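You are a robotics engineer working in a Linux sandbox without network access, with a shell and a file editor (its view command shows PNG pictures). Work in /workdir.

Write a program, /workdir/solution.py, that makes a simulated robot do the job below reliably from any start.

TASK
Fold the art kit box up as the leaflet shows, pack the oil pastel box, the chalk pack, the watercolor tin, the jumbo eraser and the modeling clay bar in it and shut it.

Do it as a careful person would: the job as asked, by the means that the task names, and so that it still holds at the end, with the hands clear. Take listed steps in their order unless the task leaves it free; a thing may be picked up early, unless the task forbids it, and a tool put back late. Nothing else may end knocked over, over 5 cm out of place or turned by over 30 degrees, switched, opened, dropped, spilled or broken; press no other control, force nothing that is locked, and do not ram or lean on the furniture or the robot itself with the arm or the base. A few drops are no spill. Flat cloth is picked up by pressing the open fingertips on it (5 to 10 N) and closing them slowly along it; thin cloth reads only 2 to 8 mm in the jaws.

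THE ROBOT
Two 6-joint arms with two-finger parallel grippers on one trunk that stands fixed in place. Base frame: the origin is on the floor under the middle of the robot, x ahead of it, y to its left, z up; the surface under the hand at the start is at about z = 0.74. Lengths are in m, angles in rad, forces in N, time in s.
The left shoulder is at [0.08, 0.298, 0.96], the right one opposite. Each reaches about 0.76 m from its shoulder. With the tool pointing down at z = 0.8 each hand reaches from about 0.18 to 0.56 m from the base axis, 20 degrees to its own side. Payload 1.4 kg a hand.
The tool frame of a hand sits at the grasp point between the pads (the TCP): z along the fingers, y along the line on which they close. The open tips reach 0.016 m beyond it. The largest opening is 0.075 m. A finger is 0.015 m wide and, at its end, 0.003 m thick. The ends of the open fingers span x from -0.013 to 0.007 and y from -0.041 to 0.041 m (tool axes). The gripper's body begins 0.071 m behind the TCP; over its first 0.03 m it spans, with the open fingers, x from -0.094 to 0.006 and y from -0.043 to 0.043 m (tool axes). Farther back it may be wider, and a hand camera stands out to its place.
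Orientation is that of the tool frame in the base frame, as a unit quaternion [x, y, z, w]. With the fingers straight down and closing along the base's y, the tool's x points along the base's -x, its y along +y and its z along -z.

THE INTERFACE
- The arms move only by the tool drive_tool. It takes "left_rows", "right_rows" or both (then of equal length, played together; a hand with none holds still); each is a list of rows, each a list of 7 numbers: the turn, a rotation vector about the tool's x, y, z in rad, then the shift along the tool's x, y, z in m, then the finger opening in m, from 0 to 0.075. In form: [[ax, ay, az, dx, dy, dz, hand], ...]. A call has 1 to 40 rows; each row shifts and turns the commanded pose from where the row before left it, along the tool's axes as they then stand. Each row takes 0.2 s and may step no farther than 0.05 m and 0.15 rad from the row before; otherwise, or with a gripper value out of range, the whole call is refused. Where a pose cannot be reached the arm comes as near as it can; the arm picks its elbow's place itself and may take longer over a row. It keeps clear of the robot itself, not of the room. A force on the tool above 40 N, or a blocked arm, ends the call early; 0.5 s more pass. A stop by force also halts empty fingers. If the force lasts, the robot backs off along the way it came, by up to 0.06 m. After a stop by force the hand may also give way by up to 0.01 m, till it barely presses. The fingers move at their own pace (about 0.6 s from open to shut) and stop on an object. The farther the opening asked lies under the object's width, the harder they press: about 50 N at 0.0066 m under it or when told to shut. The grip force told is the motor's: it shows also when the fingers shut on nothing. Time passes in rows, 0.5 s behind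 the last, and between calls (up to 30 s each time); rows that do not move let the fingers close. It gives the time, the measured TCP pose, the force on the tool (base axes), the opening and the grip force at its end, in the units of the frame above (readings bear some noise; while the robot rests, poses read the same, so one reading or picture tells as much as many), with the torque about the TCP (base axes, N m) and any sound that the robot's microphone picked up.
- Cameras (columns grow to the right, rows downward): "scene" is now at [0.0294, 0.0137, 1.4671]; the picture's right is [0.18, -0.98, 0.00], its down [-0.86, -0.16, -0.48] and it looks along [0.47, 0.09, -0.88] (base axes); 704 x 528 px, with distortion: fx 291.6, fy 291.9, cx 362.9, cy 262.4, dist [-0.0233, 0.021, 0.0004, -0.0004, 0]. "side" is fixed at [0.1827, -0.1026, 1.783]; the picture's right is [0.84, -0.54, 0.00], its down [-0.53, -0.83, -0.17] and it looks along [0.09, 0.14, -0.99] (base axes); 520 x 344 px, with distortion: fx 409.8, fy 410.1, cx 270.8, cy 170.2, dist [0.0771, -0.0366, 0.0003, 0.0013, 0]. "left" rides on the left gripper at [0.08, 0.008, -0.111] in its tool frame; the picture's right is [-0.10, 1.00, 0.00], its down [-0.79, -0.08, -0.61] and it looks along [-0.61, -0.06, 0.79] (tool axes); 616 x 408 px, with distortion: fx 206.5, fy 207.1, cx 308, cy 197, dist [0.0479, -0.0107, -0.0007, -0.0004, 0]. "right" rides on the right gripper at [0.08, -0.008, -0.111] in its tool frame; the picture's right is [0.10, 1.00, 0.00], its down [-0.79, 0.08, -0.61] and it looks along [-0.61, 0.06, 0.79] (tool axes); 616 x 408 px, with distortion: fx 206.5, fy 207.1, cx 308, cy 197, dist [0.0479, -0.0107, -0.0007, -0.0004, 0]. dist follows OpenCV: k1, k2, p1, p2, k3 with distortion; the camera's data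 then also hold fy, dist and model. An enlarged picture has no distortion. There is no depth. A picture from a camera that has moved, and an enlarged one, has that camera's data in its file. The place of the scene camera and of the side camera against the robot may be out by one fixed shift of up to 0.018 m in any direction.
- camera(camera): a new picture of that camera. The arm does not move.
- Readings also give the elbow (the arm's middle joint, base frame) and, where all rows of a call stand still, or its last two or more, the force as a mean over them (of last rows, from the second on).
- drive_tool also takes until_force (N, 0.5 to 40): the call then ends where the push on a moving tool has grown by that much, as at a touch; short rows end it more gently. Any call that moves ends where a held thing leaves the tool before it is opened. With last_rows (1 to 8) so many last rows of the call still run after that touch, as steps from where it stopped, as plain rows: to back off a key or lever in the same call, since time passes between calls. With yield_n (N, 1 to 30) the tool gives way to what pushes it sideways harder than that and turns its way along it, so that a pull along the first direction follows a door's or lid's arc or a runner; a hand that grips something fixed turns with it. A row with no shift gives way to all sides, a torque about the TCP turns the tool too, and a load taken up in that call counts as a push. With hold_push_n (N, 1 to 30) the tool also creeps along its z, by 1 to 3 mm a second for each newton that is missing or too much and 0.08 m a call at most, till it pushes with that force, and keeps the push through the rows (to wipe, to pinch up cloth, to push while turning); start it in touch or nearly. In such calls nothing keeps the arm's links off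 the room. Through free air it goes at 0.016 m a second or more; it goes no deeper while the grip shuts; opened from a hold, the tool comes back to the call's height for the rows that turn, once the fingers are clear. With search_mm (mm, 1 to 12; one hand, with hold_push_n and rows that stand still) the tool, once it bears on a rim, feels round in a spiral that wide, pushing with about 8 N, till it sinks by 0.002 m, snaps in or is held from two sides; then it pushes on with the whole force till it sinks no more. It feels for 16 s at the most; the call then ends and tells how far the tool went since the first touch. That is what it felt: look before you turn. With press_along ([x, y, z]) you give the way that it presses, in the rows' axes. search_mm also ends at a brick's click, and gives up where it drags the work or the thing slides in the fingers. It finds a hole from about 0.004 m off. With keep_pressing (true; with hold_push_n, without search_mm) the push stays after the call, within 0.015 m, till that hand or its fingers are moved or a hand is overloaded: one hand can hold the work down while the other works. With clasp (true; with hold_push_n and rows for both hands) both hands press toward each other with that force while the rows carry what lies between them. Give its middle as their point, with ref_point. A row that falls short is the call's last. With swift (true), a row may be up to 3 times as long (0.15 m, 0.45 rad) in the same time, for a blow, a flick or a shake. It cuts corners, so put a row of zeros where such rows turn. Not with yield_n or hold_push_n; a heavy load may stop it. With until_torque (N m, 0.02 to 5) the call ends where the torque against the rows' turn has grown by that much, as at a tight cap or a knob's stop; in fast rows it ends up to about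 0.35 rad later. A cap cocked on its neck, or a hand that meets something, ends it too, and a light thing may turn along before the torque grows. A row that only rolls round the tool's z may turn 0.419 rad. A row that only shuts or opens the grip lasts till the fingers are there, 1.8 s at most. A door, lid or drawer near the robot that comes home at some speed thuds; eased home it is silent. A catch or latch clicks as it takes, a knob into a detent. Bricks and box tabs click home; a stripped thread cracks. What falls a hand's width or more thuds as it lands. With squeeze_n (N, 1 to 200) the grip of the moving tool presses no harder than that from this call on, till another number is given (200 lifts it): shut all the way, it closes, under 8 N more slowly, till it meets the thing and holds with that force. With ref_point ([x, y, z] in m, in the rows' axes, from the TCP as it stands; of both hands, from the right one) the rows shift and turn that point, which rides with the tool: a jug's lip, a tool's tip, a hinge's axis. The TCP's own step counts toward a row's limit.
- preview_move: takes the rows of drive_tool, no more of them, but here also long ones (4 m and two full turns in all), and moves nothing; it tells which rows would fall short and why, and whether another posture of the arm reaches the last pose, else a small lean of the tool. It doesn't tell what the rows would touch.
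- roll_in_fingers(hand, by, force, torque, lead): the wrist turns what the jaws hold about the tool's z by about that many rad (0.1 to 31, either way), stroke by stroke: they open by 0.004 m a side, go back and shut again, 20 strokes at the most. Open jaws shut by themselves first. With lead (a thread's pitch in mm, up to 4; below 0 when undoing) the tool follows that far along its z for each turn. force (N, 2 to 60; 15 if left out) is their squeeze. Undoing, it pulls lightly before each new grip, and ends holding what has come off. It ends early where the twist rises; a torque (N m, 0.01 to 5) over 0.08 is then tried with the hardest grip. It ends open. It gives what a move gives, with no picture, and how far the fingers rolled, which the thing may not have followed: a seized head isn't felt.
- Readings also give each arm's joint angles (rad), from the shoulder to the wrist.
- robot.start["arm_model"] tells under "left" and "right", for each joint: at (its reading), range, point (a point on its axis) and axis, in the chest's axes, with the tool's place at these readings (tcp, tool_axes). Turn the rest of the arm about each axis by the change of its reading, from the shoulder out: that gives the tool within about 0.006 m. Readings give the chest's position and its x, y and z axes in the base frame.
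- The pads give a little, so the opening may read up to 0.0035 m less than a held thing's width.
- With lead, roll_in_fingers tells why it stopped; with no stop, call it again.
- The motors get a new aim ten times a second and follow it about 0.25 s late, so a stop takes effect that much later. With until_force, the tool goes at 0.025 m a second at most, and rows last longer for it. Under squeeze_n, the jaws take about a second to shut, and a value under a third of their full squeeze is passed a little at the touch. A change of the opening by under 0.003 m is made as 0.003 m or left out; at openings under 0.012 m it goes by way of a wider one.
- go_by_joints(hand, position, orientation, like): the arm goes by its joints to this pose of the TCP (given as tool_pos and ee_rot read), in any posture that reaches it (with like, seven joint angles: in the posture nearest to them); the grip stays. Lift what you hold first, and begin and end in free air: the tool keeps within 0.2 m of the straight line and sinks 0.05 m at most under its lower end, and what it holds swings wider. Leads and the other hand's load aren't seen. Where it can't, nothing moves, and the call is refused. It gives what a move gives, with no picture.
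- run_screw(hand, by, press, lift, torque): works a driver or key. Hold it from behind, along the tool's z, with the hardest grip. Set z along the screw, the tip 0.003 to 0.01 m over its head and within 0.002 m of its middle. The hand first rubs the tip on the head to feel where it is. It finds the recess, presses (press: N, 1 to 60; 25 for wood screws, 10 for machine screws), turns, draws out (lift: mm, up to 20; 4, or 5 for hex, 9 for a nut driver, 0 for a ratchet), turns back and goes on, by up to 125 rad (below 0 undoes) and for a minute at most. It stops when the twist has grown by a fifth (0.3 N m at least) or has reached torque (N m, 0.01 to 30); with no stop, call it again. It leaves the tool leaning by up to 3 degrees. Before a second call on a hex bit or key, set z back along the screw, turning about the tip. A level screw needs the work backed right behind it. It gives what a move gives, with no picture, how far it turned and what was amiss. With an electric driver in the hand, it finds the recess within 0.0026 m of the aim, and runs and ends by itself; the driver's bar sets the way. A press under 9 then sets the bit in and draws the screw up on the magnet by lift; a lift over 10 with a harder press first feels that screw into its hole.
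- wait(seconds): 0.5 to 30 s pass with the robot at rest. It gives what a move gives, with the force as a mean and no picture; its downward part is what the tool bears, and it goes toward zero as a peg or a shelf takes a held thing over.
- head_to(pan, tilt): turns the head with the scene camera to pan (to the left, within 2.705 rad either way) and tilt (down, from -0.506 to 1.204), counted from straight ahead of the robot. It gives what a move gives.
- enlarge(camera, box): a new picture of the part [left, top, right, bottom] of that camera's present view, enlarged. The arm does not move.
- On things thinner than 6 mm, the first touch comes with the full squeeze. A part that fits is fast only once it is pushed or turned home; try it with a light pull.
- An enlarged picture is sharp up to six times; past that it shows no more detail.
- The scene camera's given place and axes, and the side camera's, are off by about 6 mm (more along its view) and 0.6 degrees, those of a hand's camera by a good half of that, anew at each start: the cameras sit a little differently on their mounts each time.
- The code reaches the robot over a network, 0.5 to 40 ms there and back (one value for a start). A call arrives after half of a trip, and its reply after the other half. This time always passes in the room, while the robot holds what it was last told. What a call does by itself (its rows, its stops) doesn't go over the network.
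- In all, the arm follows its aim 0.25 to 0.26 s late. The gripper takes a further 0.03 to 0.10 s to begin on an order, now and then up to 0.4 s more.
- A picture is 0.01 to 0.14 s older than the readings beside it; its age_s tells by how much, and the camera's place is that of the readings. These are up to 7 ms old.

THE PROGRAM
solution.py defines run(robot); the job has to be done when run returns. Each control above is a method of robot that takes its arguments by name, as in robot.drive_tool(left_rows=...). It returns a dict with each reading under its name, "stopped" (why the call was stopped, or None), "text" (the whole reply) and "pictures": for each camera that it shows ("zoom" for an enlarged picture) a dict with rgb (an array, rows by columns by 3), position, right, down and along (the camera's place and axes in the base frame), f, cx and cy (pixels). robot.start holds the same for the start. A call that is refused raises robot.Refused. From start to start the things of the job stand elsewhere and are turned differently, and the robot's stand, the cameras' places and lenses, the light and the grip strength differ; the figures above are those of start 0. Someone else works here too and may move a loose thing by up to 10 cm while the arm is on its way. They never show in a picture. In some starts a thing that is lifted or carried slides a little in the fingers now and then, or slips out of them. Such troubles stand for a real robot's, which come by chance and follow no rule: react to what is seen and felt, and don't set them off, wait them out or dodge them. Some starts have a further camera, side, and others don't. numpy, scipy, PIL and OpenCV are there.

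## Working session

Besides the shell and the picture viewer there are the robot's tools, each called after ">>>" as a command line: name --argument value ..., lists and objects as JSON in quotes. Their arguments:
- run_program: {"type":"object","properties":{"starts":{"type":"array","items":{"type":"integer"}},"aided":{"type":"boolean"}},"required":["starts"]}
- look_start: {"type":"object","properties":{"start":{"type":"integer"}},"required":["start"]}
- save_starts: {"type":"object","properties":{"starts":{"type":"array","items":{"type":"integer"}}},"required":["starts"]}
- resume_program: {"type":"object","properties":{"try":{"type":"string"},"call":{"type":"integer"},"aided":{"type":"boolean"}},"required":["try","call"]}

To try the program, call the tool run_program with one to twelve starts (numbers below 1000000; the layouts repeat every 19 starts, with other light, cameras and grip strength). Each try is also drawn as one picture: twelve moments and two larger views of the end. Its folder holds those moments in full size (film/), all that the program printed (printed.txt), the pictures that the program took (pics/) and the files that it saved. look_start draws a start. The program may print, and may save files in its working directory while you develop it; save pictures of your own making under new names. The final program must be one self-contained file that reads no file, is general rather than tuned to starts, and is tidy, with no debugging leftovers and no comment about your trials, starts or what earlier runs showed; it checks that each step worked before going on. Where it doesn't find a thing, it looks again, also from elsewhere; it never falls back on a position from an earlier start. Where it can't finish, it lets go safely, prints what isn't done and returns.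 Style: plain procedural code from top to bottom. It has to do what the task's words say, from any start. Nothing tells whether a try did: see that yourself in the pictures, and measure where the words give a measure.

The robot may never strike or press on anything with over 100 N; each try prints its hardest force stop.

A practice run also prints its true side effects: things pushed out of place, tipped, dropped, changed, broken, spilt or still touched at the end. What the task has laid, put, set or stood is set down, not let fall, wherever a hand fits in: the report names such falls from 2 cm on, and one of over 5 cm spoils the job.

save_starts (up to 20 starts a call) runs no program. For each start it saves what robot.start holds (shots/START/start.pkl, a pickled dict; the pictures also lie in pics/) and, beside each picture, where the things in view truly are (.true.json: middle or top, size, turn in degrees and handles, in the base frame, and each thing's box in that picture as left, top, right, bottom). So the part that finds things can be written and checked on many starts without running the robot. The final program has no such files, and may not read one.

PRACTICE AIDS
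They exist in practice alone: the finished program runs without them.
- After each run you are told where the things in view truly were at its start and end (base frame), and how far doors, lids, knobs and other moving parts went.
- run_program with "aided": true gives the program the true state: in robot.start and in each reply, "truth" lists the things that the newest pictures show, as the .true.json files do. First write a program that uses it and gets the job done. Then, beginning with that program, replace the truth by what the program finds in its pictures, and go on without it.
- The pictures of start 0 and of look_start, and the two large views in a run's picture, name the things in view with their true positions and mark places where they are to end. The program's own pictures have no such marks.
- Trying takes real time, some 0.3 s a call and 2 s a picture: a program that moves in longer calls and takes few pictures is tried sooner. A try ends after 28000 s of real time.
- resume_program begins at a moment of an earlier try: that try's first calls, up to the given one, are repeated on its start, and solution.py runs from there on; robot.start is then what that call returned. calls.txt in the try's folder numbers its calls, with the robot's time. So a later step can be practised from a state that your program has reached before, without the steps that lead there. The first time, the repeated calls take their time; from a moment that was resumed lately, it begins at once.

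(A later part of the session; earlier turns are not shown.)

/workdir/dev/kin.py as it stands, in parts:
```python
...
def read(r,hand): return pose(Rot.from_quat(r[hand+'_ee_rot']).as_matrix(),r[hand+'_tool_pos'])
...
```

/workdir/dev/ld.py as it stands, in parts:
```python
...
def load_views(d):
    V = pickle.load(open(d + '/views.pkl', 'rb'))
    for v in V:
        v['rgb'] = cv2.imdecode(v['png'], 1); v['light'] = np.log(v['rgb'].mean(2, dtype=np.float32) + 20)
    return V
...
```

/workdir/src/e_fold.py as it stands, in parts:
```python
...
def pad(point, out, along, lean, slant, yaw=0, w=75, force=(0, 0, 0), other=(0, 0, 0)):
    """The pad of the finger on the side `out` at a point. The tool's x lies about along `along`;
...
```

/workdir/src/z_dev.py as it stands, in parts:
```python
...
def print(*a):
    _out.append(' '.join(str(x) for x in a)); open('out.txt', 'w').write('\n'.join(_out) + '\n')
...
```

>>> run_program --starts '[4,18,6,15]' --aided true

```text
start 4: the program ran to its end; ended at 376 s after 237 calls; force stops 0; side effects: none; picture: runs/093_start4/film.png
truly, at the start (base frame, m): art kit box middle [0.318, -0.24, 0.741], turned -176.0 degrees; oil pastel box middle [0.188, 0.151, 0.754], turned 99.0 degrees; art kit box inside top [0.318, -0.241, 0.743], turned -176.0 degrees; chalk pack middle [0.267, 0.148, 0.755], turned 95.0 degrees; watercolor tin middle [0.338, 0.168, 0.753], turned 99.0 degrees; jumbo eraser middle [0.403, 0.164, 0.754], turned 95.0 degrees; modeling clay bar middle [0.459, 0.183, 0.755], turned 99.0 degrees; art kit box front wall middle [0.309, -0.122, 0.741], turned to -0.0 degrees (shut 90.0, open 0.0); art kit box wall top middle [0.307, -0.092, 0.741], turned to -0.0 degrees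 (shut 90.0, open 0.0); art kit box left front ear middle [0.447, -0.112, 0.741], turned to -0.0 degrees (shut 90.0, open 0.0); art kit box left side middle [0.456, -0.229, 0.741], turned to 0.0 degrees (shut 90.0, open 0.0); art kit box inner wall middle [0.305, -0.063, 0.741], turned to -0.0 degrees (shut 90.0, open 0.0); art kit box right front ear middle [0.172, -0.133, 0.741], turned to -0.0 degrees (shut 90.0, open 0.0); art kit box back wall middle [0.327, -0.357, 0.741], turned to -0.0 degrees (shut 90.0, open 0.0); art kit box right side middle [0.18, -0.25, 0.741], turned to 0.0 degrees (shut 90.0, open 0.0); art kit box left back ear middle [0.465, -0.346, 0.741], turned to 0.0 degrees (shut 90.0, open 0.0)
truly, at the end (base frame, m): art kit box middle [0.318, -0.24, 0.741], turned -176.0 degrees; oil pastel box middle [0.188, 0.151, 0.754], turned 99.0 degrees; art kit box inside top [0.318, -0.241, 0.743], turned -176.0 degrees; chalk pack middle [0.349, -0.254, 0.753], turned 4.0 degrees; watercolor tin middle [0.343, -0.202, 0.751], turned 4.0 degrees; jumbo eraser middle [0.422, 0.194, 0.754], turned 91.0 degrees; modeling clay bar middle [0.481, 0.186, 0.755], turned 112.0 degrees; art kit box lid middle [0.336, -0.47, 0.742], turned to -0.0 degrees (shut 90.0, open 0.0); art kit box lid flap middle [0.344, -0.578, 0.741], turned to -0.0 degrees (shut 90.0, open 0.0); art kit box right lid wing middle [0.208, -0.483, 0.742], turned to 0.0 degrees (shut 90.0, open 0.0); art kit box left lid wing middle [0.463, -0.464, 0.742], turned to 0.0 degrees (shut 90.0, open 0.0); supplies mat middle [0.318, 0.16, 0.742], turned 97.0 degrees; art kit box back wall middle [0.327, -0.357, 0.741], turned to 0.0 degrees (shut 90.0, open 0.0); art kit box right back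 ear middle [0.189, -0.367, 0.742], turned to 0.0 degrees (shut 90.0, open 0.0); art kit box left back ear middle [0.465, -0.346, 0.742], turned to 0.0 degrees (shut 90.0, open 0.0); art kit box right side middle [0.18, -0.25, 0.742], turned to 0.0 degrees (shut 90.0, open 0.0)
truly, parts that move: art kit box front wall turns from 90 (shut) to 0 (open) degrees: -0 at the start, -0 to -0 on the way, 0 at the end; art kit box wall top turns from 90 (shut) to 0 (open) degrees: -0 at the start, -0 to -0 on the way, -0 at the end; art kit box left front ear turns from 90 (shut) to 0 (open) degrees: -0 at the start, -0 to -0 on the way, 0 at the end; art kit box left side turns from 90 (shut) to 0 (open) degrees: 0 at the start, 0 to 0 on the way, 0 at the end; art kit box inner wall turns from 90 (shut) to 0 (open) degrees: -0 at the start, -0 to -0 on the way, -0 at the end; art kit box right front ear turns from 90 (shut) to 0 (open) degrees: -0 at the start, -0 to -0 on the way, -0 at the end; art kit box back wall turns from 90 (shut) to 0 (open) degrees: -0 at the start, -0 to -0 on the way, 0 at the end; art kit box right side turns from 90 (shut) to 0 (open) degrees: 0 at the start, 0 to 0 on the way, 0 at the end

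start 18: the program ran to its end; ended at 440 s after 319 calls; force stops 0; side effects: none; picture: runs/093_start18/film.png
truly, at the start (base frame, m): art kit box middle [0.488, -0.094, 0.741], turned 153.0 degrees; oil pastel box middle [0.667, 0.253, 0.754], turned -80.0 degrees; art kit box inside top [0.488, -0.095, 0.743], turned 153.0 degrees; chalk pack middle [0.588, 0.254, 0.755], turned -84.0 degrees; watercolor tin middle [0.517, 0.233, 0.753], turned -80.0 degrees; jumbo eraser middle [0.452, 0.236, 0.754], turned -84.0 degrees; modeling clay bar middle [0.396, 0.216, 0.755], turned -80.0 degrees; art kit box right back ear middle [0.312, -0.137, 0.741], turned to 0.0 degrees (shut 90.0, open 0.0); art kit box right side middle [0.365, -0.032, 0.741], turned to 0.0 degrees (shut 90.0, open 0.0); art kit box right front ear middle [0.417, 0.073, 0.741], turned to -0.0 degrees (shut 90.0, open 0.0); supplies mat middle [0.537, 0.241, 0.742], turned -82.0 degrees; art kit box right lid wing middle [0.269, -0.247, 0.741], turned to 0.0 degrees (shut 90.0, open 0.0); art kit box back wall middle [0.436, -0.2, 0.741], turned to -0.0 degrees (shut 90.0, open 0.0); art kit box lid middle [0.385, -0.301, 0.741], turned to -0.0 degrees (shut 90.0, open 0.0); art kit box inner wall middle [0.568, 0.065, 0.741], turned to -0.0 degrees (shut 90.0, open 0.0); art kit box wall top middle [0.555, 0.039, 0.741], turned to -0.0 degrees (shut 90.0, open 0.0)
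truly, at the end (base frame, m): art kit box middle [0.488, -0.094, 0.741], turned 153.0 degrees; oil pastel box middle [0.667, 0.253, 0.754], turned -80.0 degrees; art kit box inside top [0.488, -0.095, 0.743], turned 153.0 degrees; chalk pack middle [0.588, 0.254, 0.755], turned -84.0 degrees; watercolor tin middle [0.517, 0.233, 0.753], turned -80.0 degrees; jumbo eraser middle [0.452, 0.236, 0.754], turned -84.0 degrees; modeling clay bar middle [0.396, 0.216, 0.755], turned -80.0 degrees; art kit box lid flap middle [0.337, -0.398, 0.741], turned to 0.0 degrees (shut 90.0, open 0.0); art kit box lid middle [0.385, -0.301, 0.741], turned to -0.0 degrees (shut 90.0, open 0.0); art kit box left lid wing middle [0.498, -0.361, 0.741], turned to 0.0 degrees (shut 90.0, open 0.0); supplies mat middle [0.537, 0.241, 0.742], turned -82.0 degrees; art kit box right front ear middle [0.417, 0.073, 0.741], turned to -0.0 degrees (shut 90.0, open 0.0); art kit box right lid wing middle [0.269, -0.247, 0.741], turned to 0.0 degrees (shut 90.0, open 0.0); art kit box back wall middle [0.436, -0.2, 0.741], turned to -0.0 degrees (shut 90.0, open 0.0); art kit box left back ear middle [0.559, -0.261, 0.741], turned to 0.0 degrees (shut 90.0, open 0.0); art kit box inner wall middle [0.568, 0.065, 0.741], turned to -0.0 degrees (shut 90.0, open 0.0)
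truly, parts that move: art kit box right back ear turns from 90 (shut) to 0 (open) degrees: 0 at the start, 0 to 0 on the way, 0 at the end; art kit box right side turns from 90 (shut) to 0 (open) degrees: 0 at the start, 0 to 0 on the way, 0 at the end; art kit box right front ear turns from 90 (shut) to 0 (open) degrees: -0 at the start, -0 to -0 on the way, -0 at the end; art kit box right lid wing turns from 90 (shut) to 0 (open) degrees: 0 at the start, 0 to 0 on the way, 0 at the end; art kit box back wall turns from 90 (shut) to 0 (open) degrees: -0 at the start, -0 to -0 on the way, -0 at the end; art kit box lid turns from 90 (shut) to 0 (open) degrees: -0 at the start, -0 to -0 on the way, -0 at the end; art kit box inner wall turns from 90 (shut) to 0 (open) degrees: -0 at the start, -0 to -0 on the way, -0 at the end; art kit box wall top turns from 90 (shut) to 0 (open) degrees: -0 at the start, -0 to -0 on the way, -0 at the end

start 6: the program ran to its end; ended at 300 s after 178 calls; force stops 0; side effects: none; picture: runs/093_start6/film.png
truly, at the start (base frame, m): art kit box middle [0.362, -0.227, 0.741], turned 178.0 degrees; oil pastel box middle [0.483, 0.138, 0.754], turned -96.0 degrees; art kit box inside top [0.362, -0.228, 0.743], turned 178.0 degrees; chalk pack middle [0.408, 0.16, 0.755], turned -100.0 degrees; watercolor tin middle [0.334, 0.159, 0.753], turned -96.0 degrees; jumbo eraser middle [0.272, 0.18, 0.754], turned -100.0 degrees; modeling clay bar middle [0.213, 0.176, 0.755], turned -96.0 degrees; art kit box right front ear middle [0.229, -0.103, 0.741], turned to -0.0 degrees (shut 90.0, open 0.0); art kit box inner wall middle [0.369, -0.049, 0.741], turned to -0.0 degrees (shut 90.0, open 0.0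); art kit box wall top middle [0.368, -0.079, 0.741], turned to -0.0 degrees (shut 90.0, open 0.0); art kit box front wall middle [0.367, -0.109, 0.741], turned to -0.0 degrees (shut 90.0, open 0.0); art kit box right side middle [0.224, -0.221, 0.741], turned to 0.0 degrees (shut 90.0, open 0.0); supplies mat middle [0.355, 0.162, 0.742], turned -98.0 degrees; art kit box left front ear middle [0.504, -0.115, 0.741], turned to -0.0 degrees (shut 90.0, open 0.0); art kit box left side middle [0.5, -0.233, 0.741], turned to 0.0 degrees (shut 90.0, open 0.0); art kit box right back ear middle [0.219, -0.338, 0.741], turned to 0.0 degrees (shut 90.0, open 0.0)
truly, at the end (base frame, m): art kit box middle [0.364, -0.226, 0.741], turned 177.0 degrees; oil pastel box middle [0.305, -0.238, 0.752], turned -92.0 degrees; art kit box inside top [0.364, -0.228, 0.743], turned 177.0 degrees; chalk pack middle [0.394, -0.244, 0.753], turned 177.0 degrees; watercolor tin middle [0.397, -0.19, 0.751], turned 177.0 degrees; jumbo eraser middle [0.305, -0.176, 0.752], turned 177.0 degrees; modeling clay bar middle [0.374, -0.289, 0.753], turned 177.0 degrees; art kit box lid middle [0.354, -0.457, 0.741], turned to -0.0 degrees (shut 90.0, open 0.0); art kit box lid flap middle [0.349, -0.565, 0.741], turned to 0.0 degrees (shut 90.0, open 0.0); art kit box right lid wing middle [0.226, -0.455, 0.741], turned to 0.0 degrees (shut 90.0, open 0.0); art kit box left lid wing middle [0.481, -0.466, 0.742], turned to 0.0 degrees (shut 90.0, open 0.0); supplies mat middle [0.355, 0.162, 0.742], turned -98.0 degrees; art kit box back wall middle [0.359, -0.344, 0.741], turned to 0.0 degrees (shut 90.0, open 0.0); art kit box right back ear middle [0.221, -0.337, 0.742], turned to 0.0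 degrees (shut 90.0, open 0.0); art kit box left back ear middle [0.496, -0.349, 0.742], turned to 0.1 degrees (shut 90.0, open 0.0); art kit box right side middle [0.226, -0.22, 0.742], turned to 0.0 degrees (shut 90.0, open 0.0)
truly, parts that move: art kit box right front ear turns from 90 (shut) to 0 (open) degrees: -0 at the start, -0 to -0 on the way, 0 at the end; art kit box inner wall turns from 90 (shut) to 0 (open) degrees: -0 at the start, -0 to -0 on the way, -0 at the end; art kit box wall top turns from 90 (shut) to 0 (open) degrees: -0 at the start, -0 to -0 on the way, -0 at the end; art kit box front wall turns from 90 (shut) to 0 (open) degrees: -0 at the start, -0 to -0 on the way, 0 at the end; art kit box right side turns from 90 (shut) to 0 (open) degrees: 0 at the start, 0 to 0 on the way, 0 at the end; art kit box left front ear turns from 90 (shut) to 0 (open) degrees: -0 at the start, -0 to -0 on the way, 0 at the end; art kit box left side turns from 90 (shut) to 0 (open) degrees: 0 at the start, 0 to 0.1 on the way, 0.1 at the end; art kit box right back ear turns from 90 (shut) to 0 (open) degrees: 0 at the start, 0 to 0 on the way, 0 at the end

start 15: the program ran to its end; ended at 436 s after 325 calls; force stops 0; side effects: none; picture: runs/093_start15/film.png
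truly, at the start (base frame, m): art kit box middle [0.485, -0.25, 0.741], turned 165.0 degrees; oil pastel box middle [0.617, 0.118, 0.754], turned -87.0 degrees; art kit box inside top [0.485, -0.252, 0.743], turned 165.0 degrees; chalk pack middle [0.539, 0.129, 0.755], turned -91.0 degrees; watercolor tin middle [0.466, 0.117, 0.753], turned -87.0 degrees; jumbo eraser middle [0.402, 0.128, 0.754], turned -91.0 degrees; modeling clay bar middle [0.344, 0.115, 0.755], turned -87.0 degrees; art kit box right side middle [0.352, -0.216, 0.741], turned to 0.0 degrees (shut 90.0, open 0.0); art kit box right front ear middle [0.381, -0.102, 0.741], turned to -0.0 degrees (shut 90.0, open 0.0); art kit box right back ear middle [0.322, -0.329, 0.741], turned to 0.0 degrees (shut 90.0, open 0.0); art kit box front wall middle [0.515, -0.136, 0.741], turned to -0.0 degrees (shut 90.0, open 0.0); art kit box wall top middle [0.523, -0.107, 0.741], turned to -0.0 degrees (shut 90.0, open 0.0); art kit box inner wall middle [0.53, -0.079, 0.741], turned to -0.0 degrees (shut 90.0, open 0.0); art kit box back wall middle [0.455, -0.365, 0.741], turned to -0.0 degrees (shut 90.0, open 0.0); art kit box right lid wing middle [0.302, -0.445, 0.741], turned to 0.0 degrees (shut 90.0, open 0.0); supplies mat middle [0.487, 0.123, 0.742], turned -89.0 degrees
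truly, at the end (base frame, m): art kit box middle [0.485, -0.251, 0.741], turned 165.0 degrees; oil pastel box middle [0.617, 0.118, 0.754], turned -87.0 degrees; art kit box inside top [0.485, -0.252, 0.743], turned 165.0 degrees; chalk pack middle [0.539, 0.129, 0.755], turned -91.0 degrees; watercolor tin middle [0.466, 0.117, 0.753], turned -87.0 degrees; jumbo eraser middle [0.402, 0.128, 0.754], turned -91.0 degrees; modeling clay bar middle [0.482, -0.314, 0.753], turned 165.0 degrees; art kit box right lid wing middle [0.302, -0.445, 0.741], turned to 0.0 degrees (shut 90.0, open 0.0); art kit box lid flap middle [0.399, -0.579, 0.741], turned to -0.0 degrees (shut 90.0, open 0.0); art kit box lid middle [0.427, -0.474, 0.741], turned to -0.0 degrees (shut 90.0, open 0.0); art kit box right back ear middle [0.322, -0.329, 0.742], turned to 0.0 degrees (shut 90.0, open 0.0); art kit box back wall middle [0.455, -0.365, 0.741], turned to 0.0 degrees (shut 90.0, open 0.0); supplies mat middle [0.487, 0.123, 0.742], turned -89.0 degrees; art kit box left lid wing middle [0.55, -0.51, 0.741], turned to 0.0 degrees (shut 90.0, open 0.0); art kit box right side middle [0.352, -0.216, 0.742], turned to 0.0 degrees (shut 90.0, open 0.0); art kit box left back ear middle [0.589, -0.399, 0.742], turned to 0.0 degrees (shut 90.0, open 0.0)
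truly, parts that move: art kit box right side turns from 90 (shut) to 0 (open) degrees: 0 at the start, 0 to 0 on the way, 0 at the end; art kit box right front ear turns from 90 (shut) to 0 (open) degrees: -0 at the start, -0 to -0 on the way, -0 at the end; art kit box right back ear turns from 90 (shut) to 0 (open) degrees: 0 at the start, 0 to 0 on the way, 0 at the end; art kit box front wall turns from 90 (shut) to 0 (open) degrees: -0 at the start, -0 to -0 on the way, -0 at the end; art kit box wall top turns from 90 (shut) to 0 (open) degrees: -0 at the start, -0 to -0 on the way, -0 at the end; art kit box inner wall turns from 90 (shut) to 0 (open) degrees: -0 at the start, -0 to -0 on the way, -0 at the end; art kit box back wall turns from 90 (shut) to 0 (open) degrees: -0 at the start, -0 to -0 on the way, 0 at the end; art kit box right lid wing turns from 90 (shut) to 0 (open) degrees: 0 at the start, 0 to 0 on the way, 0 at the end
```

```bash
cd /workdir; cat > dev/oo.sh <<'E'
#!/bin/bash
# oo.sh N: the outputs of the last N runs, in short
cd /workdir; for d in $(ls -dt runs/*|head -$1); do echo $d $(ls -l --time-style=full-iso $d/out.txt | awk '{print substr($7,1,8)}'); cut -c1-${3:-220} $d/out.txt | grep -v "${2:-^$}"; done
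E
chmod +x dev/oo.sh; dev/oo.sh 4 "over |\|grip |\|down |"
```

```text
runs/093_start15 05:00:15
calibrated t 89.7 scene [  0.   -0.1  -0.6 -12.6 -14.8 -12.1] leaflet [ 0.754 -0.187] 0.43 4
{'kit': '[485 -250]', 'pastel': '[617 118]', 'chalk': '[539 129]', 'watercolor': '[466 117]', 'jumbo': '[402 128]', 'clay': '[344 115]', 'supplies': '[487 123]'} gauge [7 10]
found 53 {'pastel': '[621 130]err [-3 2] -3', 'watercolor': '[363 180]err [-110 54] -87', 'chalk': '[540 139]err [-6 0] 1', 'clay': '[341 121]err [-10 -4] 4'} missing {'jumbo eraser'}
found 54 {} missing set()
== 111.0 loose ['chalk pack', 'watercolor tin', 'modeling clay bar', 'oil pastel box', 'jumbo eraser']
way watercolor tin right 2.9
way modeling clay bar right 1.3
seen modeling clay bar [-4 6] err [-14 2] 7
way modeling clay bar right 1.3
plan modeling clay bar right [[-0.98, 0.0, -0.17], [0.17, -0.0, -0.98]]
60 land |r [20 -64 3] e[-2 -2 -2] F[-1 0 1] w28 |box [-5 -11 1] -15 0 
plan drag left [-224 379 36] [16 -47 0] [[-0.78, -0.6, 0.17], [-0.0, -0.28, -0.96]]
63 dragged |l [-208 332 35] e[-1 0 -2] F[0 0 2] w0 |box [-5 -12 1] -15 0 
look 0 @67 m1.00 0.493 -0.239 -14  | err [-0 2] -0.1
found 74 {'pastel': '[622 130]err [-3 0] -3', 'chalk': '[543 140]err [-4 -1] 1', 'jumbo': '[392 131]err [-17 -8] 1'} missing {'watercolor tin'}
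found 75 {'clay': '[490 -304]err [1 -1] 1'} missing set()
== 161.5 loose ['chalk pack', 'watercolor tin', 'oil pastel box', 'jumbo eraser']
way watercolor tin right 2.9
way jumbo eraser right 1.7
trouble: the jumbo eraser is not where it was
look 1 @82 m1.00 0.493 -0.240 -14  | err [-0 2] -0.1
found 87 {'pastel': '[621 130]err [-4 1] -3', 'watercolor': '[361 181]err [-112 52] -83', 'chalk': '[542 139]err [-5 -1] 1', 'jumbo': '[392 131]err [-18 -8] -3'} missing set()
found 88 {'clay': '[492 -304]err [2 -2] 0'} missing set()
== 185.7 loose ['chalk pack', 'watercolor tin', 'oil pastel box', 'jumbo eraser']
way watercolor tin right 2.4
trouble: the watercolor tin is not where it was
look 2 @95 m1.00 0.493 -0.240 -14  | err [-0 1] -0.1
found 100 {'pastel': '[620 130]err [-5 1] -3', 'chalk': '[543 140]err [-4 -0] 1', 'watercolor': '[344 80]err [-129 -49] 89', 'jumbo': '[392 131]err [-17 -8] -0'} missing set()
found 101 {'clay': '[494 -305]err [4 -2] 0'} missing set()
== 208.5 loose ['chalk pack', 'watercolor tin', 'oil pastel box', 'jumbo eraser']
way watercolor tin right 1.9
seen watercolor tin [20 88] err [-110 39] 88
way watercolor tin right 2.7
seen watercolor tin [14 -93] err [-96 -54] 74
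way watercolor tin right 1.4
trouble: the watercolor tin is not where it was
look 3 @112 m1.00 0.492 -0.240 -14  | err [-0 1] -0.0
found 117 {'pastel': '[621 130]err [-3 1] -3', 'watercolor': '[362 176]err [-111 48] 89', 'chalk': '[542 139]err [-4 -1] -1', 'jumbo': '[392 131]err [-17 -8] -0'} missing set()
found 118 {'clay': '[494 -304]err [5 -1] 1'} missing set()
== 237.4 loose ['chalk pack', 'watercolor tin', 'oil pastel box', 'jumbo eraser']
way watercolor tin right 3.8
seen watercolor tin [18 -98] err [-93 -50] 80
way watercolor tin right 1.3
trouble: the watercolor tin is not where it was
look 4 @127 m1.00 0.492 -0.240 -14  | err [-0 1] -0.0
found 132 {'pastel': '[621 130]err [-3 1] -3', 'watercolor': '[361 177]err [-112 49] -88', 'chalk': '[542 140]err [-4 0] 1', 'jumbo': '[393 131]err [-16 -8] 1'} missing set()
found 133 {'clay': '[491 -304]err [2 -0] 1'} missing set()
== 263.1 loose ['chalk pack', 'watercolor tin', 'oil pastel box', 'jumbo eraser']
way watercolor tin right 3.0
trouble: the watercolor tin is not where it was
look 5 @140 m1.00 0.492 -0.240 -13  | err [-0 1] 0.0
found 145 {'pastel': '[620 130]err [-4 1] -3', 'chalk': '[543 139]err [-3 -1] 1', 'watercolor': '[337 180]err [-136 53] -53', 'jumbo': '[393 131]err [-16 -8] 1'} missing set()
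found 146 {'clay': '[493 -304]err [4 -1] 1'} missing set()
== 286.1 loose ['chalk pack', 'watercolor tin', 'oil pastel box', 'jumbo eraser']
way watercolor tin right 2.6
trouble: the watercolor tin is not where it was
look 6 @153 m1.00 0.492 -0.240 -14  | err [-0 1] -0.0
found 158 {'pastel': '[621 130]err [-3 1] -3', 'chalk': '[542 140]err [-4 0] 1', 'jumbo': '[393 131]err [-16 -8] 1', 'watercolor': '[345 79]err [-128 -49] 87'} missing set()
found 159 {'clay': '[494 -304]err [4 -1] 1'} missing set()
== 309.4 loose ['chalk pack', 'watercolor tin', 'oil pastel box', 'jumbo eraser']
way watercolor tin right 3.0
seen watercolor tin [21 88] err [-107 39] 88
way watercolor tin right 3.8
trouble: the watercolor tin is not where it was
look 7 @168 m1.00 0.492 -0.240 -13  | err [-0 1] -0.0
found 173 {'pastel': '[621 130]err [-3 1] -3', 'watercolor': '[363 175]err [-111 47] -90', 'chalk': '[543 139]err [-3 -1] 1', 'jumbo': '[393 130]err [-16 -8] 1'} missing set()
found 174 {'clay': '[493 -304]err [3 -1] 1'} missing set()
== 335.2 loose ['chalk pack', 'watercolor tin', 'oil pastel box', 'jumbo eraser']
way watercolor tin right 5.7
seen watercolor tin [17 -98] err [-94 -51] 75
way watercolor tin right 3.1
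trouble: the watercolor tin is not where it was
look 8 @183 m1.00 0.492 -0.240 -13  | err [-0 1] -0.0
found 188 {'pastel': '[621 130]err [-3 1] -3', 'chalk': '[542 140]err [-4 0] 1', 'jumbo': '[393 130]err [-16 -8] 1', 'watercolor': '[345 75]err [-128 -52] 74'} missing set()
found 189 {'clay': '[493 -304]err [4 -1] 1'} missing set()
== 362.3 loose ['chalk pack', 'watercolor tin', 'oil pastel box', 'jumbo eraser']
way watercolor tin right 3.6
trouble: the watercolor tin is not where it was
look 9 @196 m1.00 0.492 -0.240 -13  | err [-0 1] -0.0
found 201 {'pastel': '[620 130]err [-4 1] -3', 'watercolor': '[360 181]err [-113 53] -80', 'chalk': '[542 139]err [-4 -1] 1', 'jumbo': '[393 130]err [-16 -8] 1'} missing set()
found 202 {'clay': '[493 -304]err [3 -1] 1'} missing set()
== 385.5 loose ['chalk pack', 'watercolor tin', 'oil pastel box', 'jumbo eraser']
way watercolor tin right 2.8
seen watercolor tin [-87 26] err [-200 79] 7
way watercolor tin right 1.9
seen watercolor tin [86 -36] err [-114 43] -89
way watercolor tin right 3.5
trouble: the watercolor tin is not where it was
look 10 @213 m1.00 0.492 -0.240 -13  | err [-0 1] -0.0
found 220 {'pastel': '[621 130]err [-3 1] -3', 'chalk': '[543 140]err [-3 0] 1', 'watercolor': '[343 76]err [-130 -51] 74', 'jumbo': '[394 134]err [-16 -5] -3'} missing set()
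found 221 {'clay': '[491 -304]err [2 -0] 1'} missing set()
== 421.2 loose ['chalk pack', 'watercolor tin', 'oil pastel box', 'jumbo eraser']
way watercolor tin right 4.3
trouble: the watercolor tin is not where it was
look 11 @228 m1.00 0.492 -0.240 -14  | err [-0 1] -0.0
TROUBLE 228 could not pack: chalk pack, watercolor tin, oil pastel box, jumbo eraser
end t 436.0
box 0.485 -0.251 -15  {'kit': '[485 -251]', 'pastel': '[617 118]', 'chalk': '[539 129]', 'watercolor': '[466 117]', 'jumbo': '[402 128]', 'clay': '[482 -314]', 'supplies': '[487 123]'}
runs/093_start18 05:00:01
calibrated t 88.2 scene [  0.2   0.4   0.6  -1.7   2.7 -14.9] leaflet [ 0.711 -0.148] 0.44 0
{'kit': '[488 -94]', 'pastel': '[667 253]', 'chalk': '[588 254]', 'watercolor': '[517 233]', 'jumbo': '[452 236]', 'clay': '[396 216]', 'supplies': '[537 241]'} gauge [-9 -4]
found 53 {'clay': '[389 213]err [3 0] 0', 'chalk': '[591 250]err [12 0] -1', 'pastel': '[669 246]err [11 -3] -2', 'watercolor': '[394 417]err [-113 188] -10', 'jumbo': '[453 227]err [10 -5] -2'} missing set()
found 54 {} missing set()
== 114.0 loose ['chalk pack', 'watercolor tin', 'modeling clay bar', 'oil pastel box', 'jumbo eraser']
way jumbo eraser left 0.5
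trouble: the jumbo eraser is not where it was
look 0 @61 m1.00 0.479 -0.097 -27  | err [0 1] 0.2
found 68 {'clay': '[391 213]err [4 0] -2', 'chalk': '[591 250]err [12 -1] -1', 'pastel': '[669 246]err [10 -3] -1', 'watercolor': '[405 415]err [-103 185] -90', 'jumbo': '[453 228]err [10 -5] -2'} missing set()
found 69 {} missing set()
== 140.3 loose ['chalk pack', 'watercolor tin', 'modeling clay bar', 'oil pastel box', 'jumbo eraser']
way jumbo eraser left 0.8
trouble: the jumbo eraser is not where it was
look 1 @76 m1.00 0.479 -0.097 -27  | err [-0 0] 0.1
found 83 {'clay': '[392 213]err [5 0] -2', 'chalk': '[591 250]err [12 -1] -1', 'pastel': '[669 246]err [11 -3] -1', 'watercolor': '[406 415]err [-102 185] -90', 'jumbo': '[453 228]err [10 -5] -2'} missing set()
found 84 {} missing set()
== 172.3 loose ['chalk pack', 'watercolor tin', 'modeling clay bar', 'oil pastel box', 'jumbo eraser']
way jumbo eraser left 0.7
trouble: the jumbo eraser is not where it was
look 2 @91 m1.00 0.479 -0.098 -27  | err [-0 -0] 0.1
found 98 {'clay': '[392 213]err [5 1] -2', 'chalk': '[591 250]err [12 0] -0', 'pastel': '[669 246]err [11 -3] -1', 'watercolor': '[406 415]err [-102 185] -90', 'jumbo': '[453 227]err [10 -5] -1'} missing set()
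found 99 {} missing set()
== 197.2 loose ['chalk pack', 'watercolor tin', 'modeling clay bar', 'oil pastel box', 'jumbo eraser']
way jumbo eraser left 1.7
trouble: the jumbo eraser is not where it was
look 3 @106 m1.00 0.479 -0.098 -27  | err [-0 0] 0.1
found 113 {'clay': '[392 213]err [5 1] -2', 'chalk': '[591 250]err [12 -0] -1', 'pastel': '[668 246]err [10 -3] -2', 'watercolor': '[407 415]err [-101 185] -90', 'jumbo': '[455 220]err [12 -13] -4'} missing set()
found 114 {} missing set()
== 223.0 loose ['chalk pack', 'watercolor tin', 'modeling clay bar', 'oil pastel box', 'jumbo eraser']
way jumbo eraser left 0.6
trouble: the jumbo eraser is not where it was
look 4 @121 m1.00 0.479 -0.098 -27  | err [-0 -0] 0.1
found 128 {'clay': '[391 213]err [4 1] -1', 'chalk': '[591 250]err [12 0] -1', 'pastel': '[668 246]err [11 -3] -2', 'watercolor': '[405 415]err [-102 185] -90', 'jumbo': '[453 227]err [10 -5] -2'} missing set()
found 129 {} missing set()
== 254.4 loose ['chalk pack', 'watercolor tin', 'modeling clay bar', 'oil pastel box', 'jumbo eraser']
way jumbo eraser left 0.6
trouble: the jumbo eraser is not where it was
look 5 @136 m1.00 0.479 -0.098 -27  | err [-0 0] 0.1
found 143 {'clay': '[393 213]err [6 1] -4', 'chalk': '[591 250]err [12 -0] -1', 'pastel': '[669 247]err [11 -3] -1', 'watercolor': '[406 414]err [-102 185] -90', 'jumbo': '[453 227]err [11 -6] -2'} missing set()
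found 144 {} missing set()
== 285.9 loose ['chalk pack', 'watercolor tin', 'modeling clay bar', 'oil pastel box', 'jumbo eraser']
way jumbo eraser left 1.5
trouble: the jumbo eraser is not where it was
look 6 @151 m1.00 0.479 -0.098 -27  | err [-0 -0] 0.1
found 158 {'clay': '[391 213]err [4 1] -2', 'chalk': '[591 250]err [12 -0] -1', 'pastel': '[669 246]err [11 -3] -1', 'watercolor': '[406 414]err [-102 185] -90', 'jumbo': '[455 217]err [12 -15] -4'} missing set()
found 159 {} missing set()
== 317.3 loose ['chalk pack', 'watercolor tin', 'modeling clay bar', 'oil pastel box', 'jumbo eraser']
way jumbo eraser left 1.2
trouble: the jumbo eraser is not where it was
look 7 @166 m1.00 0.479 -0.098 -27  | err [-0 0] 0.1
found 173 {'clay': '[391 213]err [5 1] -2', 'chalk': '[591 250]err [12 -0] -1', 'pastel': '[668 246]err [11 -3] -1', 'watercolor': '[406 416]err [-102 187] -89', 'jumbo': '[453 227]err [10 -5] -1'} missing set()
found 174 {} missing set()
== 342.7 loose ['chalk pack', 'watercolor tin', 'modeling clay bar', 'oil pastel box', 'jumbo eraser']
way jumbo eraser left 0.8
trouble: the jumbo eraser is not where it was
look 8 @181 m1.00 0.479 -0.098 -27  | err [-0 0] 0.1
found 188 {'clay': '[391 213]err [4 1] -2', 'chalk': '[591 250]err [12 -0] -1', 'pastel': '[668 246]err [11 -3] -1', 'watercolor': '[406 415]err [-102 186] -89', 'jumbo': '[455 213]err [12 -20] -6'} missing set()
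found 189 {} missing set()
== 374.4 loose ['chalk pack', 'watercolor tin', 'modeling clay bar', 'oil pastel box', 'jumbo eraser']
way jumbo eraser left 2.1
trouble: the jumbo eraser is not where it was
look 9 @196 m1.00 0.479 -0.098 -27  | err [-0 0] 0.1
found 203 {'clay': '[391 213]err [5 1] -2', 'chalk': '[591 250]err [12 -0] -1', 'pastel': '[669 246]err [11 -3] -1', 'watercolor': '[407 414]err [-101 184] -89', 'jumbo': '[454 217]err [11 -15] -6'} missing set()
found 204 {} missing set()
== 406.1 loose ['chalk pack', 'watercolor tin', 'modeling clay bar', 'oil pastel box', 'jumbo eraser']
way jumbo eraser left 0.9
trouble: the jumbo eraser is not where it was
look 10 @211 m1.00 0.479 -0.098 -27  | err [-0 0] 0.1
found 218 {'clay': '[392 213]err [5 1] -2', 'chalk': '[591 250]err [12 0] -1', 'pastel': '[668 246]err [10 -3] -2', 'watercolor': '[406 414]err [-102 184] -89', 'jumbo': '[455 219]err [12 -13] -6'} missing set()
found 219 {} missing set()
== 430.6 loose ['chalk pack', 'watercolor tin', 'modeling clay bar', 'oil pastel box', 'jumbo eraser']
way jumbo eraser left 1.2
trouble: the jumbo eraser is not where it was
look 11 @226 m1.00 0.479 -0.098 -27  | err [-0 -0] 0.1
TROUBLE 226 could not pack: chalk pack, watercolor tin, modeling clay bar, oil pastel box, jumbo eraser
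end t 439.6
box 0.488 -0.094 -27  {'kit': '[488 -94]', 'pastel': '[667 253]', 'chalk': '[588 254]', 'watercolor': '[517 233]', 'jumbo': '[452 236]', 'clay': '[396 216]', 'supplies': '[537 241]'}
runs/093_start4 04:59:44
calibrated t 94.2 scene [ -0.    0.1   0.6   7.6   3.7 -11.1] leaflet [ 0.584 -0.19 ] 0.46 0
{'kit': '[318 -240]', 'pastel': '[188 151]', 'chalk': '[267 148]', 'watercolor': '[338 168]', 'jumbo': '[403 164]', 'clay': '[459 183]', 'supplies': '[317 160]'} gauge [-5 -0]
found 47 {'chalk': '[267 147]err [5 -1] -0', 'pastel': '[195 151]err [12 0] -1', 'clay': '[454 180]err [0 -3] -1', 'jumbo': '[397 161]err [-0 -3] -0', 'watercolor': '[337 167]err [4 -1] -2'} missing set()
found 48 {} missing set()
== 94.2 loose ['chalk pack', 'watercolor tin', 'modeling clay bar', 'oil pastel box', 'jumbo eraser']
way chalk pack right 1.3
seen chalk pack [-4 5] err [0 4] -0
way chalk pack right 1.3
plan chalk pack right [[-0.98, -0.0, -0.17], [0.17, -0.0, -0.98]]
54 land |r [36 -18 7] e[-2 -3 2] F[0 1 -3] w44 |box [5 -0 1] -356 0 
way watercolor tin right 1.7
seen watercolor tin [-4 5] err [0 3] -1
way watercolor tin right 1.7
plan watercolor tin right [[-0.94, 0.0, -0.34], [0.34, -0.0, -0.94]]
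61 land |r [32 35 5] e[-4 -3 -0] F[-0 0 -1] w40 |box [5 -0 1] -356 0 
plan drag left [113 394 37] [50 1 0] [[-0.99, 0.03, -0.13], [0.14, 0.24, -0.96]]
64 dragged |l [162 396 36] e[-2 1 -2] F[0 -0 0] w0 |box [5 -0 1] -356 0 
look 0 @69 m0.81 0.314 -0.239 4  | err [1 1] -0.0
found 70 {'jumbo': '[434 165]err [0 -4] 0', 'pastel': '[200 150]err [16 -1] -9', 'clay': '[462 181]err [4 -2] 3'} missing set()
found 71 {'chalk': '[345 -257]err [1 -4] 0', 'watercolor': '[339 -204]err [1 -2] -0'} missing set()
== 165.8 loose ['modeling clay bar', 'oil pastel box', 'jumbo eraser']
plan drag left [149 395 37] [-50 -4 0] [[-0.99, 0.03, -0.13], [0.14, 0.24, -0.96]]
73 dragged |l [97 390 37] e[-2 -1 -1] F[0 0 -1] w0 |box [4 -1 1] -356 0 
look 1 @78 m0.82 0.313 -0.240 4  | err [0 0] -0.0
found 79 {'jumbo': '[414 163]err [3 -2] -0', 'pastel': '[196 152]err [12 0] -2', 'clay': '[463 181]err [5 -2] -6'} missing set()
found 80 {'chalk': '[345 -257]err [1 -4] 0', 'watercolor': '[339 -204]err [1 -2] -0'} missing set()
== 184.8 loose ['modeling clay bar', 'oil pastel box', 'jumbo eraser']
plan drag left [129 394 37] [-50 -3 0] [[-0.91, 0.32, -0.27], [0.24, -0.14, -0.96]]
82 dragged |l [79 391 37] e[-0 -0 -1] F[-0 0 1] w0 |box [5 -1 1] -356 0 
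look 2 @87 m0.81 0.313 -0.240 4  | err [0 0] -0.0
found 88 {'jumbo': '[390 158]err [0 -3] 0', 'pastel': '[201 152]err [17 0] -9', 'clay': '[458 180]err [0 -3] 1'} missing set()
found 89 {'chalk': '[345 -257]err [1 -3] 1', 'watercolor': '[339 -204]err [1 -2] -1'} missing set()
== 202.2 loose ['modeling clay bar', 'oil pastel box', 'jumbo eraser']
plan drag left [106 392 37] [50 3 0] [[-0.93, 0.35, 0.05], [-0.14, -0.24, -0.96]]
91 dragged |l [157 400 34] e[1 5 -4] F[-0 -1 1] w0 |box [5 -0 1] -356 0 
look 3 @96 m0.81 0.313 -0.240 4  | err [0 0] 0.0
found 97 {'jumbo': '[391 159]err [-0 -3] 0', 'pastel': '[201 152]err [18 0] -9', 'clay': '[476 182]err [1 -3] -0'} missing set()
found 98 {'chalk': '[345 -257]err [1 -3] 1', 'watercolor': '[339 -204]err [1 -2] -0'} missing set()
== 220.9 loose ['modeling clay bar', 'oil pastel box', 'jumbo eraser']
plan drag left [106 392 37] [50 3 0] [[-0.93, 0.35, 0.09], [-0.12, -0.07, -0.99]]
100 dragged |l [159 399 36] e[2 4 -2] F[-0 -1 -0] w0 |box [5 -0 1] -356 0 
look 4 @105 m0.81 0.313 -0.240 4  | err [0 0] 0.0
found 106 {'jumbo': '[415 163]err [3 -2] -0', 'pastel': '[201 152]err [18 0] -9', 'clay': '[477 182]err [1 -4] 1'} missing set()
found 107 {'chalk': '[345 -257]err [1 -3] 0', 'watercolor': '[339 -204]err [1 -2] -0'} missing set()
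== 239.5 loose ['modeling clay bar', 'oil pastel box', 'jumbo eraser']
plan drag left [131 395 37] [-50 -3 0] [[0.05, 0.87, -0.49], [-0.26, -0.46, -0.85]]
109 dragged |l [81 391 36] e[0 -1 -2] F[0 0 2] w0 |box [5 -0 1] -356 0 
look 5 @114 m0.81 0.313 -0.240 4  | err [-0 0] 0.0
found 115 {'jumbo': '[415 163]err [3 -1] -0', 'pastel': '[201 152]err [18 0] -9', 'clay': '[478 183]err [2 -3] -2'} missing set()
found 116 {'chalk': '[344 -257]err [1 -3] 0', 'watercolor': '[339 -204]err [1 -2] -0'} missing set()
== 259.3 loose ['modeling clay bar', 'oil pastel box', 'jumbo eraser']
plan drag left [131 394 37] [-50 -3 0] [[-0.49, 0.86, -0.12], [0.12, -0.07, -0.99]]
118 dragged |l [80 391 36] e[-1 -0 -2] F[-0 0 1] w0 |box [5 -1 1] -356 0 
look 6 @123 m0.81 0.313 -0.240 4  | err [0 0] -0.0
found 124 {'jumbo': '[391 159]err [-0 -3] 0', 'pastel': '[201 152]err [18 0] -9', 'clay': '[476 182]err [0 -4] 1'} missing set()
found 125 {'chalk': '[344 -257]err [-0 -3] 1', 'watercolor': '[339 -204]err [1 -2] -0'} missing set()
== 275.8 loose ['modeling clay bar', 'oil pastel box', 'jumbo eraser']
plan drag left [106 392 37] [50 3 0] [[-0.18, 0.98, 0.11], [0.07, 0.12, -0.99]]
127 dragged |l [156 398 36] e[0 2 -2] F[-1 -0 1] w0 |box [5 -0 1] -356 0 
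look 7 @132 m0.81 0.313 -0.240 4  | err [-0 0] 0.0
found 133 {'jumbo': '[346 181]err [1 -2] -2', 'pastel': '[201 152]err [18 1] -9', 'clay': '[477 183]err [1 -3] -2'} missing set()
found 134 {'chalk': '[344 -257]err [-0 -3] 0', 'watercolor': '[339 -204]err [1 -2] -0'} missing set()
== 294.7 loose ['modeling clay bar', 'oil pastel box', 'jumbo eraser']
plan drag left [64 417 37] [50 4 0] [[-0.9, 0.08, -0.43], [0.32, -0.56, -0.77]]
136 dragged |l [112 419 38] e[-1 -2 0] F[1 -0 -2] w0 |box [5 -0 1] -356 0 
look 8 @141 m0.81 0.313 -0.240 4  | err [0 0] 0.0
found 142 {'jumbo': '[357 180]err [1 -3] -1', 'pastel': '[201 152]err [18 1] -9', 'clay': '[477 183]err [1 -3] -1'} missing set()
found 143 {'chalk': '[344 -257]err [-0 -3] 0', 'watercolor': '[339 -204]err [1 -2] -0'} missing set()
== 315.3 loose ['modeling clay bar', 'oil pastel box', 'jumbo eraser']
plan drag left [74 416 37] [50 5 0] [[-0.93, 0.34, -0.14], [0.12, -0.07, -0.99]]
145 dragged |l [121 417 36] e[-3 -4 -2] F[0 1 1] w0 |box [5 -0 1] -356 0 
look 9 @150 m0.80 0.313 -0.240 4  | err [-0 -0] -0.0
found 151 {'jumbo': '[375 183]err [1 -3] -2', 'pastel': '[201 152]err [18 1] -9', 'clay': '[477 182]err [2 -3] -0'} missing set()
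found 152 {'chalk': '[344 -256]err [-0 -2] 0', 'watercolor': '[339 -204]err [1 -2] -1'} missing set()
== 332.9 loose ['modeling clay bar', 'oil pastel box', 'jumbo eraser']
plan drag left [99 418 37] [50 3 0] [[-0.14, -0.96, 0.26], [-0.14, -0.24, -0.96]]
154 dragged |l [147 424 34] e[-1 3 -4] F[0 -0 2] w0 |box [5 -0 1] -356 0 
look 10 @159 m0.81 0.313 -0.240 4  | err [-0 0] 0.0
found 160 {'jumbo': '[399 188]err [4 -2] -3', 'pastel': '[201 152]err [18 1] -9', 'clay': '[477 182]err [2 -4] -1'} missing set()
found 161 {'chalk': '[344 -257]err [0 -3] 2', 'watercolor': '[339 -204]err [1 -2] -0'} missing set()
== 355.1 loose ['modeling clay bar', 'oil pastel box', 'jumbo eraser']
plan drag left [116 421 37] [50 2 0] [[-0.03, 0.81, 0.58], [0.32, 0.56, -0.77]]
163 dragged |l [166 423 36] e[0 -1 -2] F[0 0 -1] w0 |box [5 -0 1] -356 0 
look 11 @168 m0.81 0.313 -0.240 4  | err [-0 0] 0.0
TROUBLE 168 could not pack: modeling clay bar, oil pastel box, jumbo eraser
end t 375.6
box 0.318 -0.240 4  {'kit': '[318 -240]', 'pastel': '[188 151]', 'chalk': '[349 -254]', 'watercolor': '[343 -202]', 'jumbo': '[422 194]', 'clay': '[481 186]', 'supplies': '[318 160]'}
runs/093_start6 04:56:01
calibrated t 108.8 scene [ -0.1   0.3   0.7  12.1   8.2 -25.6] leaflet [ 0.557 -0.245] 0.44 4
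{'kit': '[362 -227]', 'pastel': '[483 138]', 'chalk': '[408 160]', 'watercolor': '[334 159]', 'jumbo': '[272 180]', 'clay': '[213 176]', 'supplies': '[355 162]'} gauge [-14 -3]
found 48 {'clay': '[207 173]err [9 -0] -1', 'watercolor': '[326 154]err [6 -2] -1', 'pastel': '[478 132]err [9 -3] -1', 'chalk': '[403 156]err [9 -1] -1', 'jumbo': '[264 176]err [6 -1] 1'} missing set()
found 49 {} missing set()
== 108.8 loose ['chalk pack', 'watercolor tin', 'modeling clay bar', 'oil pastel box', 'jumbo eraser']
way chalk pack right 1.9
seen chalk pack [-10 8] err [-0 7] -1
way chalk pack right 1.9
plan chalk pack right [[-0.88, 0.0, -0.47], [0.47, -0.0, -0.88]]
55 land |r [34 -19 10] e[-4 -4 5] F[4 1 -10] w44 |box [15 5 1] -3 0 
way watercolor tin right 1.7
seen watercolor tin [-7 7] err [-0 6] -0
way watercolor tin right 1.7
plan watercolor tin right [[-0.94, 0.0, -0.34], [0.34, -0.0, -0.94]]
62 land |r [33 35 4] e[-3 -3 -1] F[0 0 -2] w40 |box [15 5 1] -3 0 
way jumbo eraser left 1.0
seen jumbo eraser [4 -1] err [12 -1] -1
way jumbo eraser left 1.0
plan jumbo eraser left [[1.0, -0.0, 0.0], [0.0, 0.0, -1.0]]
69 land |l [-60 45 5] e[-4 0 0] F[0 0 -2] w25 |box [15 5 1] -3 0 
plan drag left [110 368 37] [-50 4 0] [[-0.78, -0.6, -0.17], [0.0, 0.28, -0.96]]
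73 dragged |l [58 370 39] e[-3 -2 1] F[0 0 1] w0 |box [15 5 1] -3 0 
look 0 @77 m0.98 0.350 -0.228 -3  | err [2 1] 0.3
found 78 {'clay': '[207 173]err [7 -1] -1', 'pastel': '[458 133]err [7 -3] -0'} missing set()
found 79 {'watercolor': '[383 -194]err [-2 -2] 0', 'chalk': '[379 -249]err [-1 -3] -0', 'jumbo': '[291 -179]err [-0 -1] -0'} missing set()
== 210.0 loose ['modeling clay bar', 'oil pastel box']
way oil pastel box right 2.6
plan drag left [87 367 37] [-49 8 0] [[-0.78, -0.6, -0.17], [0.0, 0.28, -0.96]]
81 dragged |l [33 372 37] e[-4 -3 -1] F[0 0 1] w0 |box [13 3 1] -3 0 
look 1 @85 m1.00 0.350 -0.229 -3  | err [2 0] 0.4
found 86 {'clay': '[207 173]err [7 -0] -0', 'pastel': '[444 135]err [7 -2] -1'} missing set()
found 87 {'watercolor': '[382 -194]err [-2 -2] 0', 'chalk': '[379 -249]err [-1 -3] -1', 'jumbo': '[291 -179]err [-0 -0] -1'} missing set()
== 225.9 loose ['modeling clay bar', 'oil pastel box']
way oil pastel box right 2.4
seen oil pastel box [-16 -8] err [-8 -10] -1
way oil pastel box right 2.3
plan oil pastel box right [[0.0, -0.88, -0.47], [-0.0, 0.47, -0.88]]
93 land |r [-63 -30 6] e[-5 -2 1] F[1 1 -5] w50 |box [13 3 1] -3 0 
plan drag left [-166 393 39] [83 -4 0] [[0.06, -0.94, 0.35], [-0.56, -0.32, -0.77]]
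96 dragged |l [-83 389 42] e[-0 1 2] F[-0 -0 -0] w0 |box [14 3 1] -3 0 
look 2 @100 m1.00 0.350 -0.229 -3  | err [1 0] 0.3
found 101 {'clay': '[275 163]err [7 -2] 0'} missing set()
found 102 {'watercolor': '[383 -195]err [0 -2] -0', 'pastel': '[291 -242]err [0 -2] -1', 'chalk': '[379 -249]err [-1 -3] -1', 'jumbo': '[292 -179]err [1 -0] -0'} missing set()
== 269.3 loose ['modeling clay bar']
way modeling clay bar right 1.5
seen modeling clay bar [-6 7] err [2 5] -0
way modeling clay bar right 1.7
plan modeling clay bar right [[-0.94, 0.0, -0.34], [0.34, -0.0, -0.94]]
108 land |r [16 -65 5] e[-6 -3 -0] F[1 0 -3] w28 |box [14 3 1] -3 0 
look 3 @113 m1.00 0.350 -0.229 -3  | err [1 0] 0.4
found 114 {} missing set()
found 115 {'clay': '[361 -294]err [1 -2] -3', 'watercolor': '[383 -194]err [0 -1] 2', 'pastel': '[292 -242]err [1 -2] -1', 'chalk': '[380 -249]err [-0 -2] 1', 'jumbo': '[292 -179]err [0 0] -1'} missing set()
== 299.8 loose []
end t 299.8
box 0.364 -0.226 -3  {'kit': '[364 -226]', 'pastel': '[305 -238]', 'chalk': '[394 -244]', 'watercolor': '[397 -190]', 'jumbo': '[305 -176]', 'clay': '[374 -289]', 'supplies': '[355 162]'}
```

```bash
cd /workdir; cat > /tmp/t12.py <<'E'
exec(open('/workdir/dev/ld.py').read())
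ims=[]
for d,logs in (('093_start15',(48,50,53,56,77)),('093_start18',(48,50,53,56,71))):
    W=load_views('/workdir/runs/'+d); print([(v['log'],v['camera'][0]) for v in W if 44<v['log']<80])
    V_=[v for v in W if v['log']>44]
    first=[v for v in V_ if v['camera']=='scene'][1]
    hands=[v for v in V_ if v['camera']!='scene' and v['log']>first['log']]
    ims.append([first,hands[1],hands[3]])
h=430; rows=[np.concatenate([cv2.resize(v['rgb'],(int(v['rgb'].shape[1]*h/v['rgb'].shape[0]),h)) for v in r],1) for r in ims]; w=max(r.shape[1] for r in rows)
print([[v['log'] for v in r] for r in ims])
cv2.imwrite('/tmp/m.png',np.concatenate([np.pad(r,((0,0),(0,w-r.shape[1]),(0,0))) for r in rows])[...,::-1]); print(w)
E
python3 /tmp/t12.py
```

```text
[(46, 's'), (47, 's'), (49, 'l'), (51, 'l'), (53, 'l'), (54, 's'), (56, 'r'), (65, 's'), (66, 'l'), (67, 'r'), (68, 's'), (70, 'l'), (72, 'l'), (74, 'l'), (75, 's'), (77, 'r')]
[(46, 's'), (47, 's'), (49, 'l'), (51, 'l'), (53, 'l'), (54, 's'), (56, 'l'), (59, 's'), (60, 'l'), (61, 'r'), (62, 's'), (64, 'l'), (66, 'l'), (68, 'l'), (69, 's'), (71, 'l'), (74, 's'), (75, 'l'), (76, 'r'), (77, 's'), (79, 'l')]
[[47, 51, 56], [47, 51, 56]]
1864
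```

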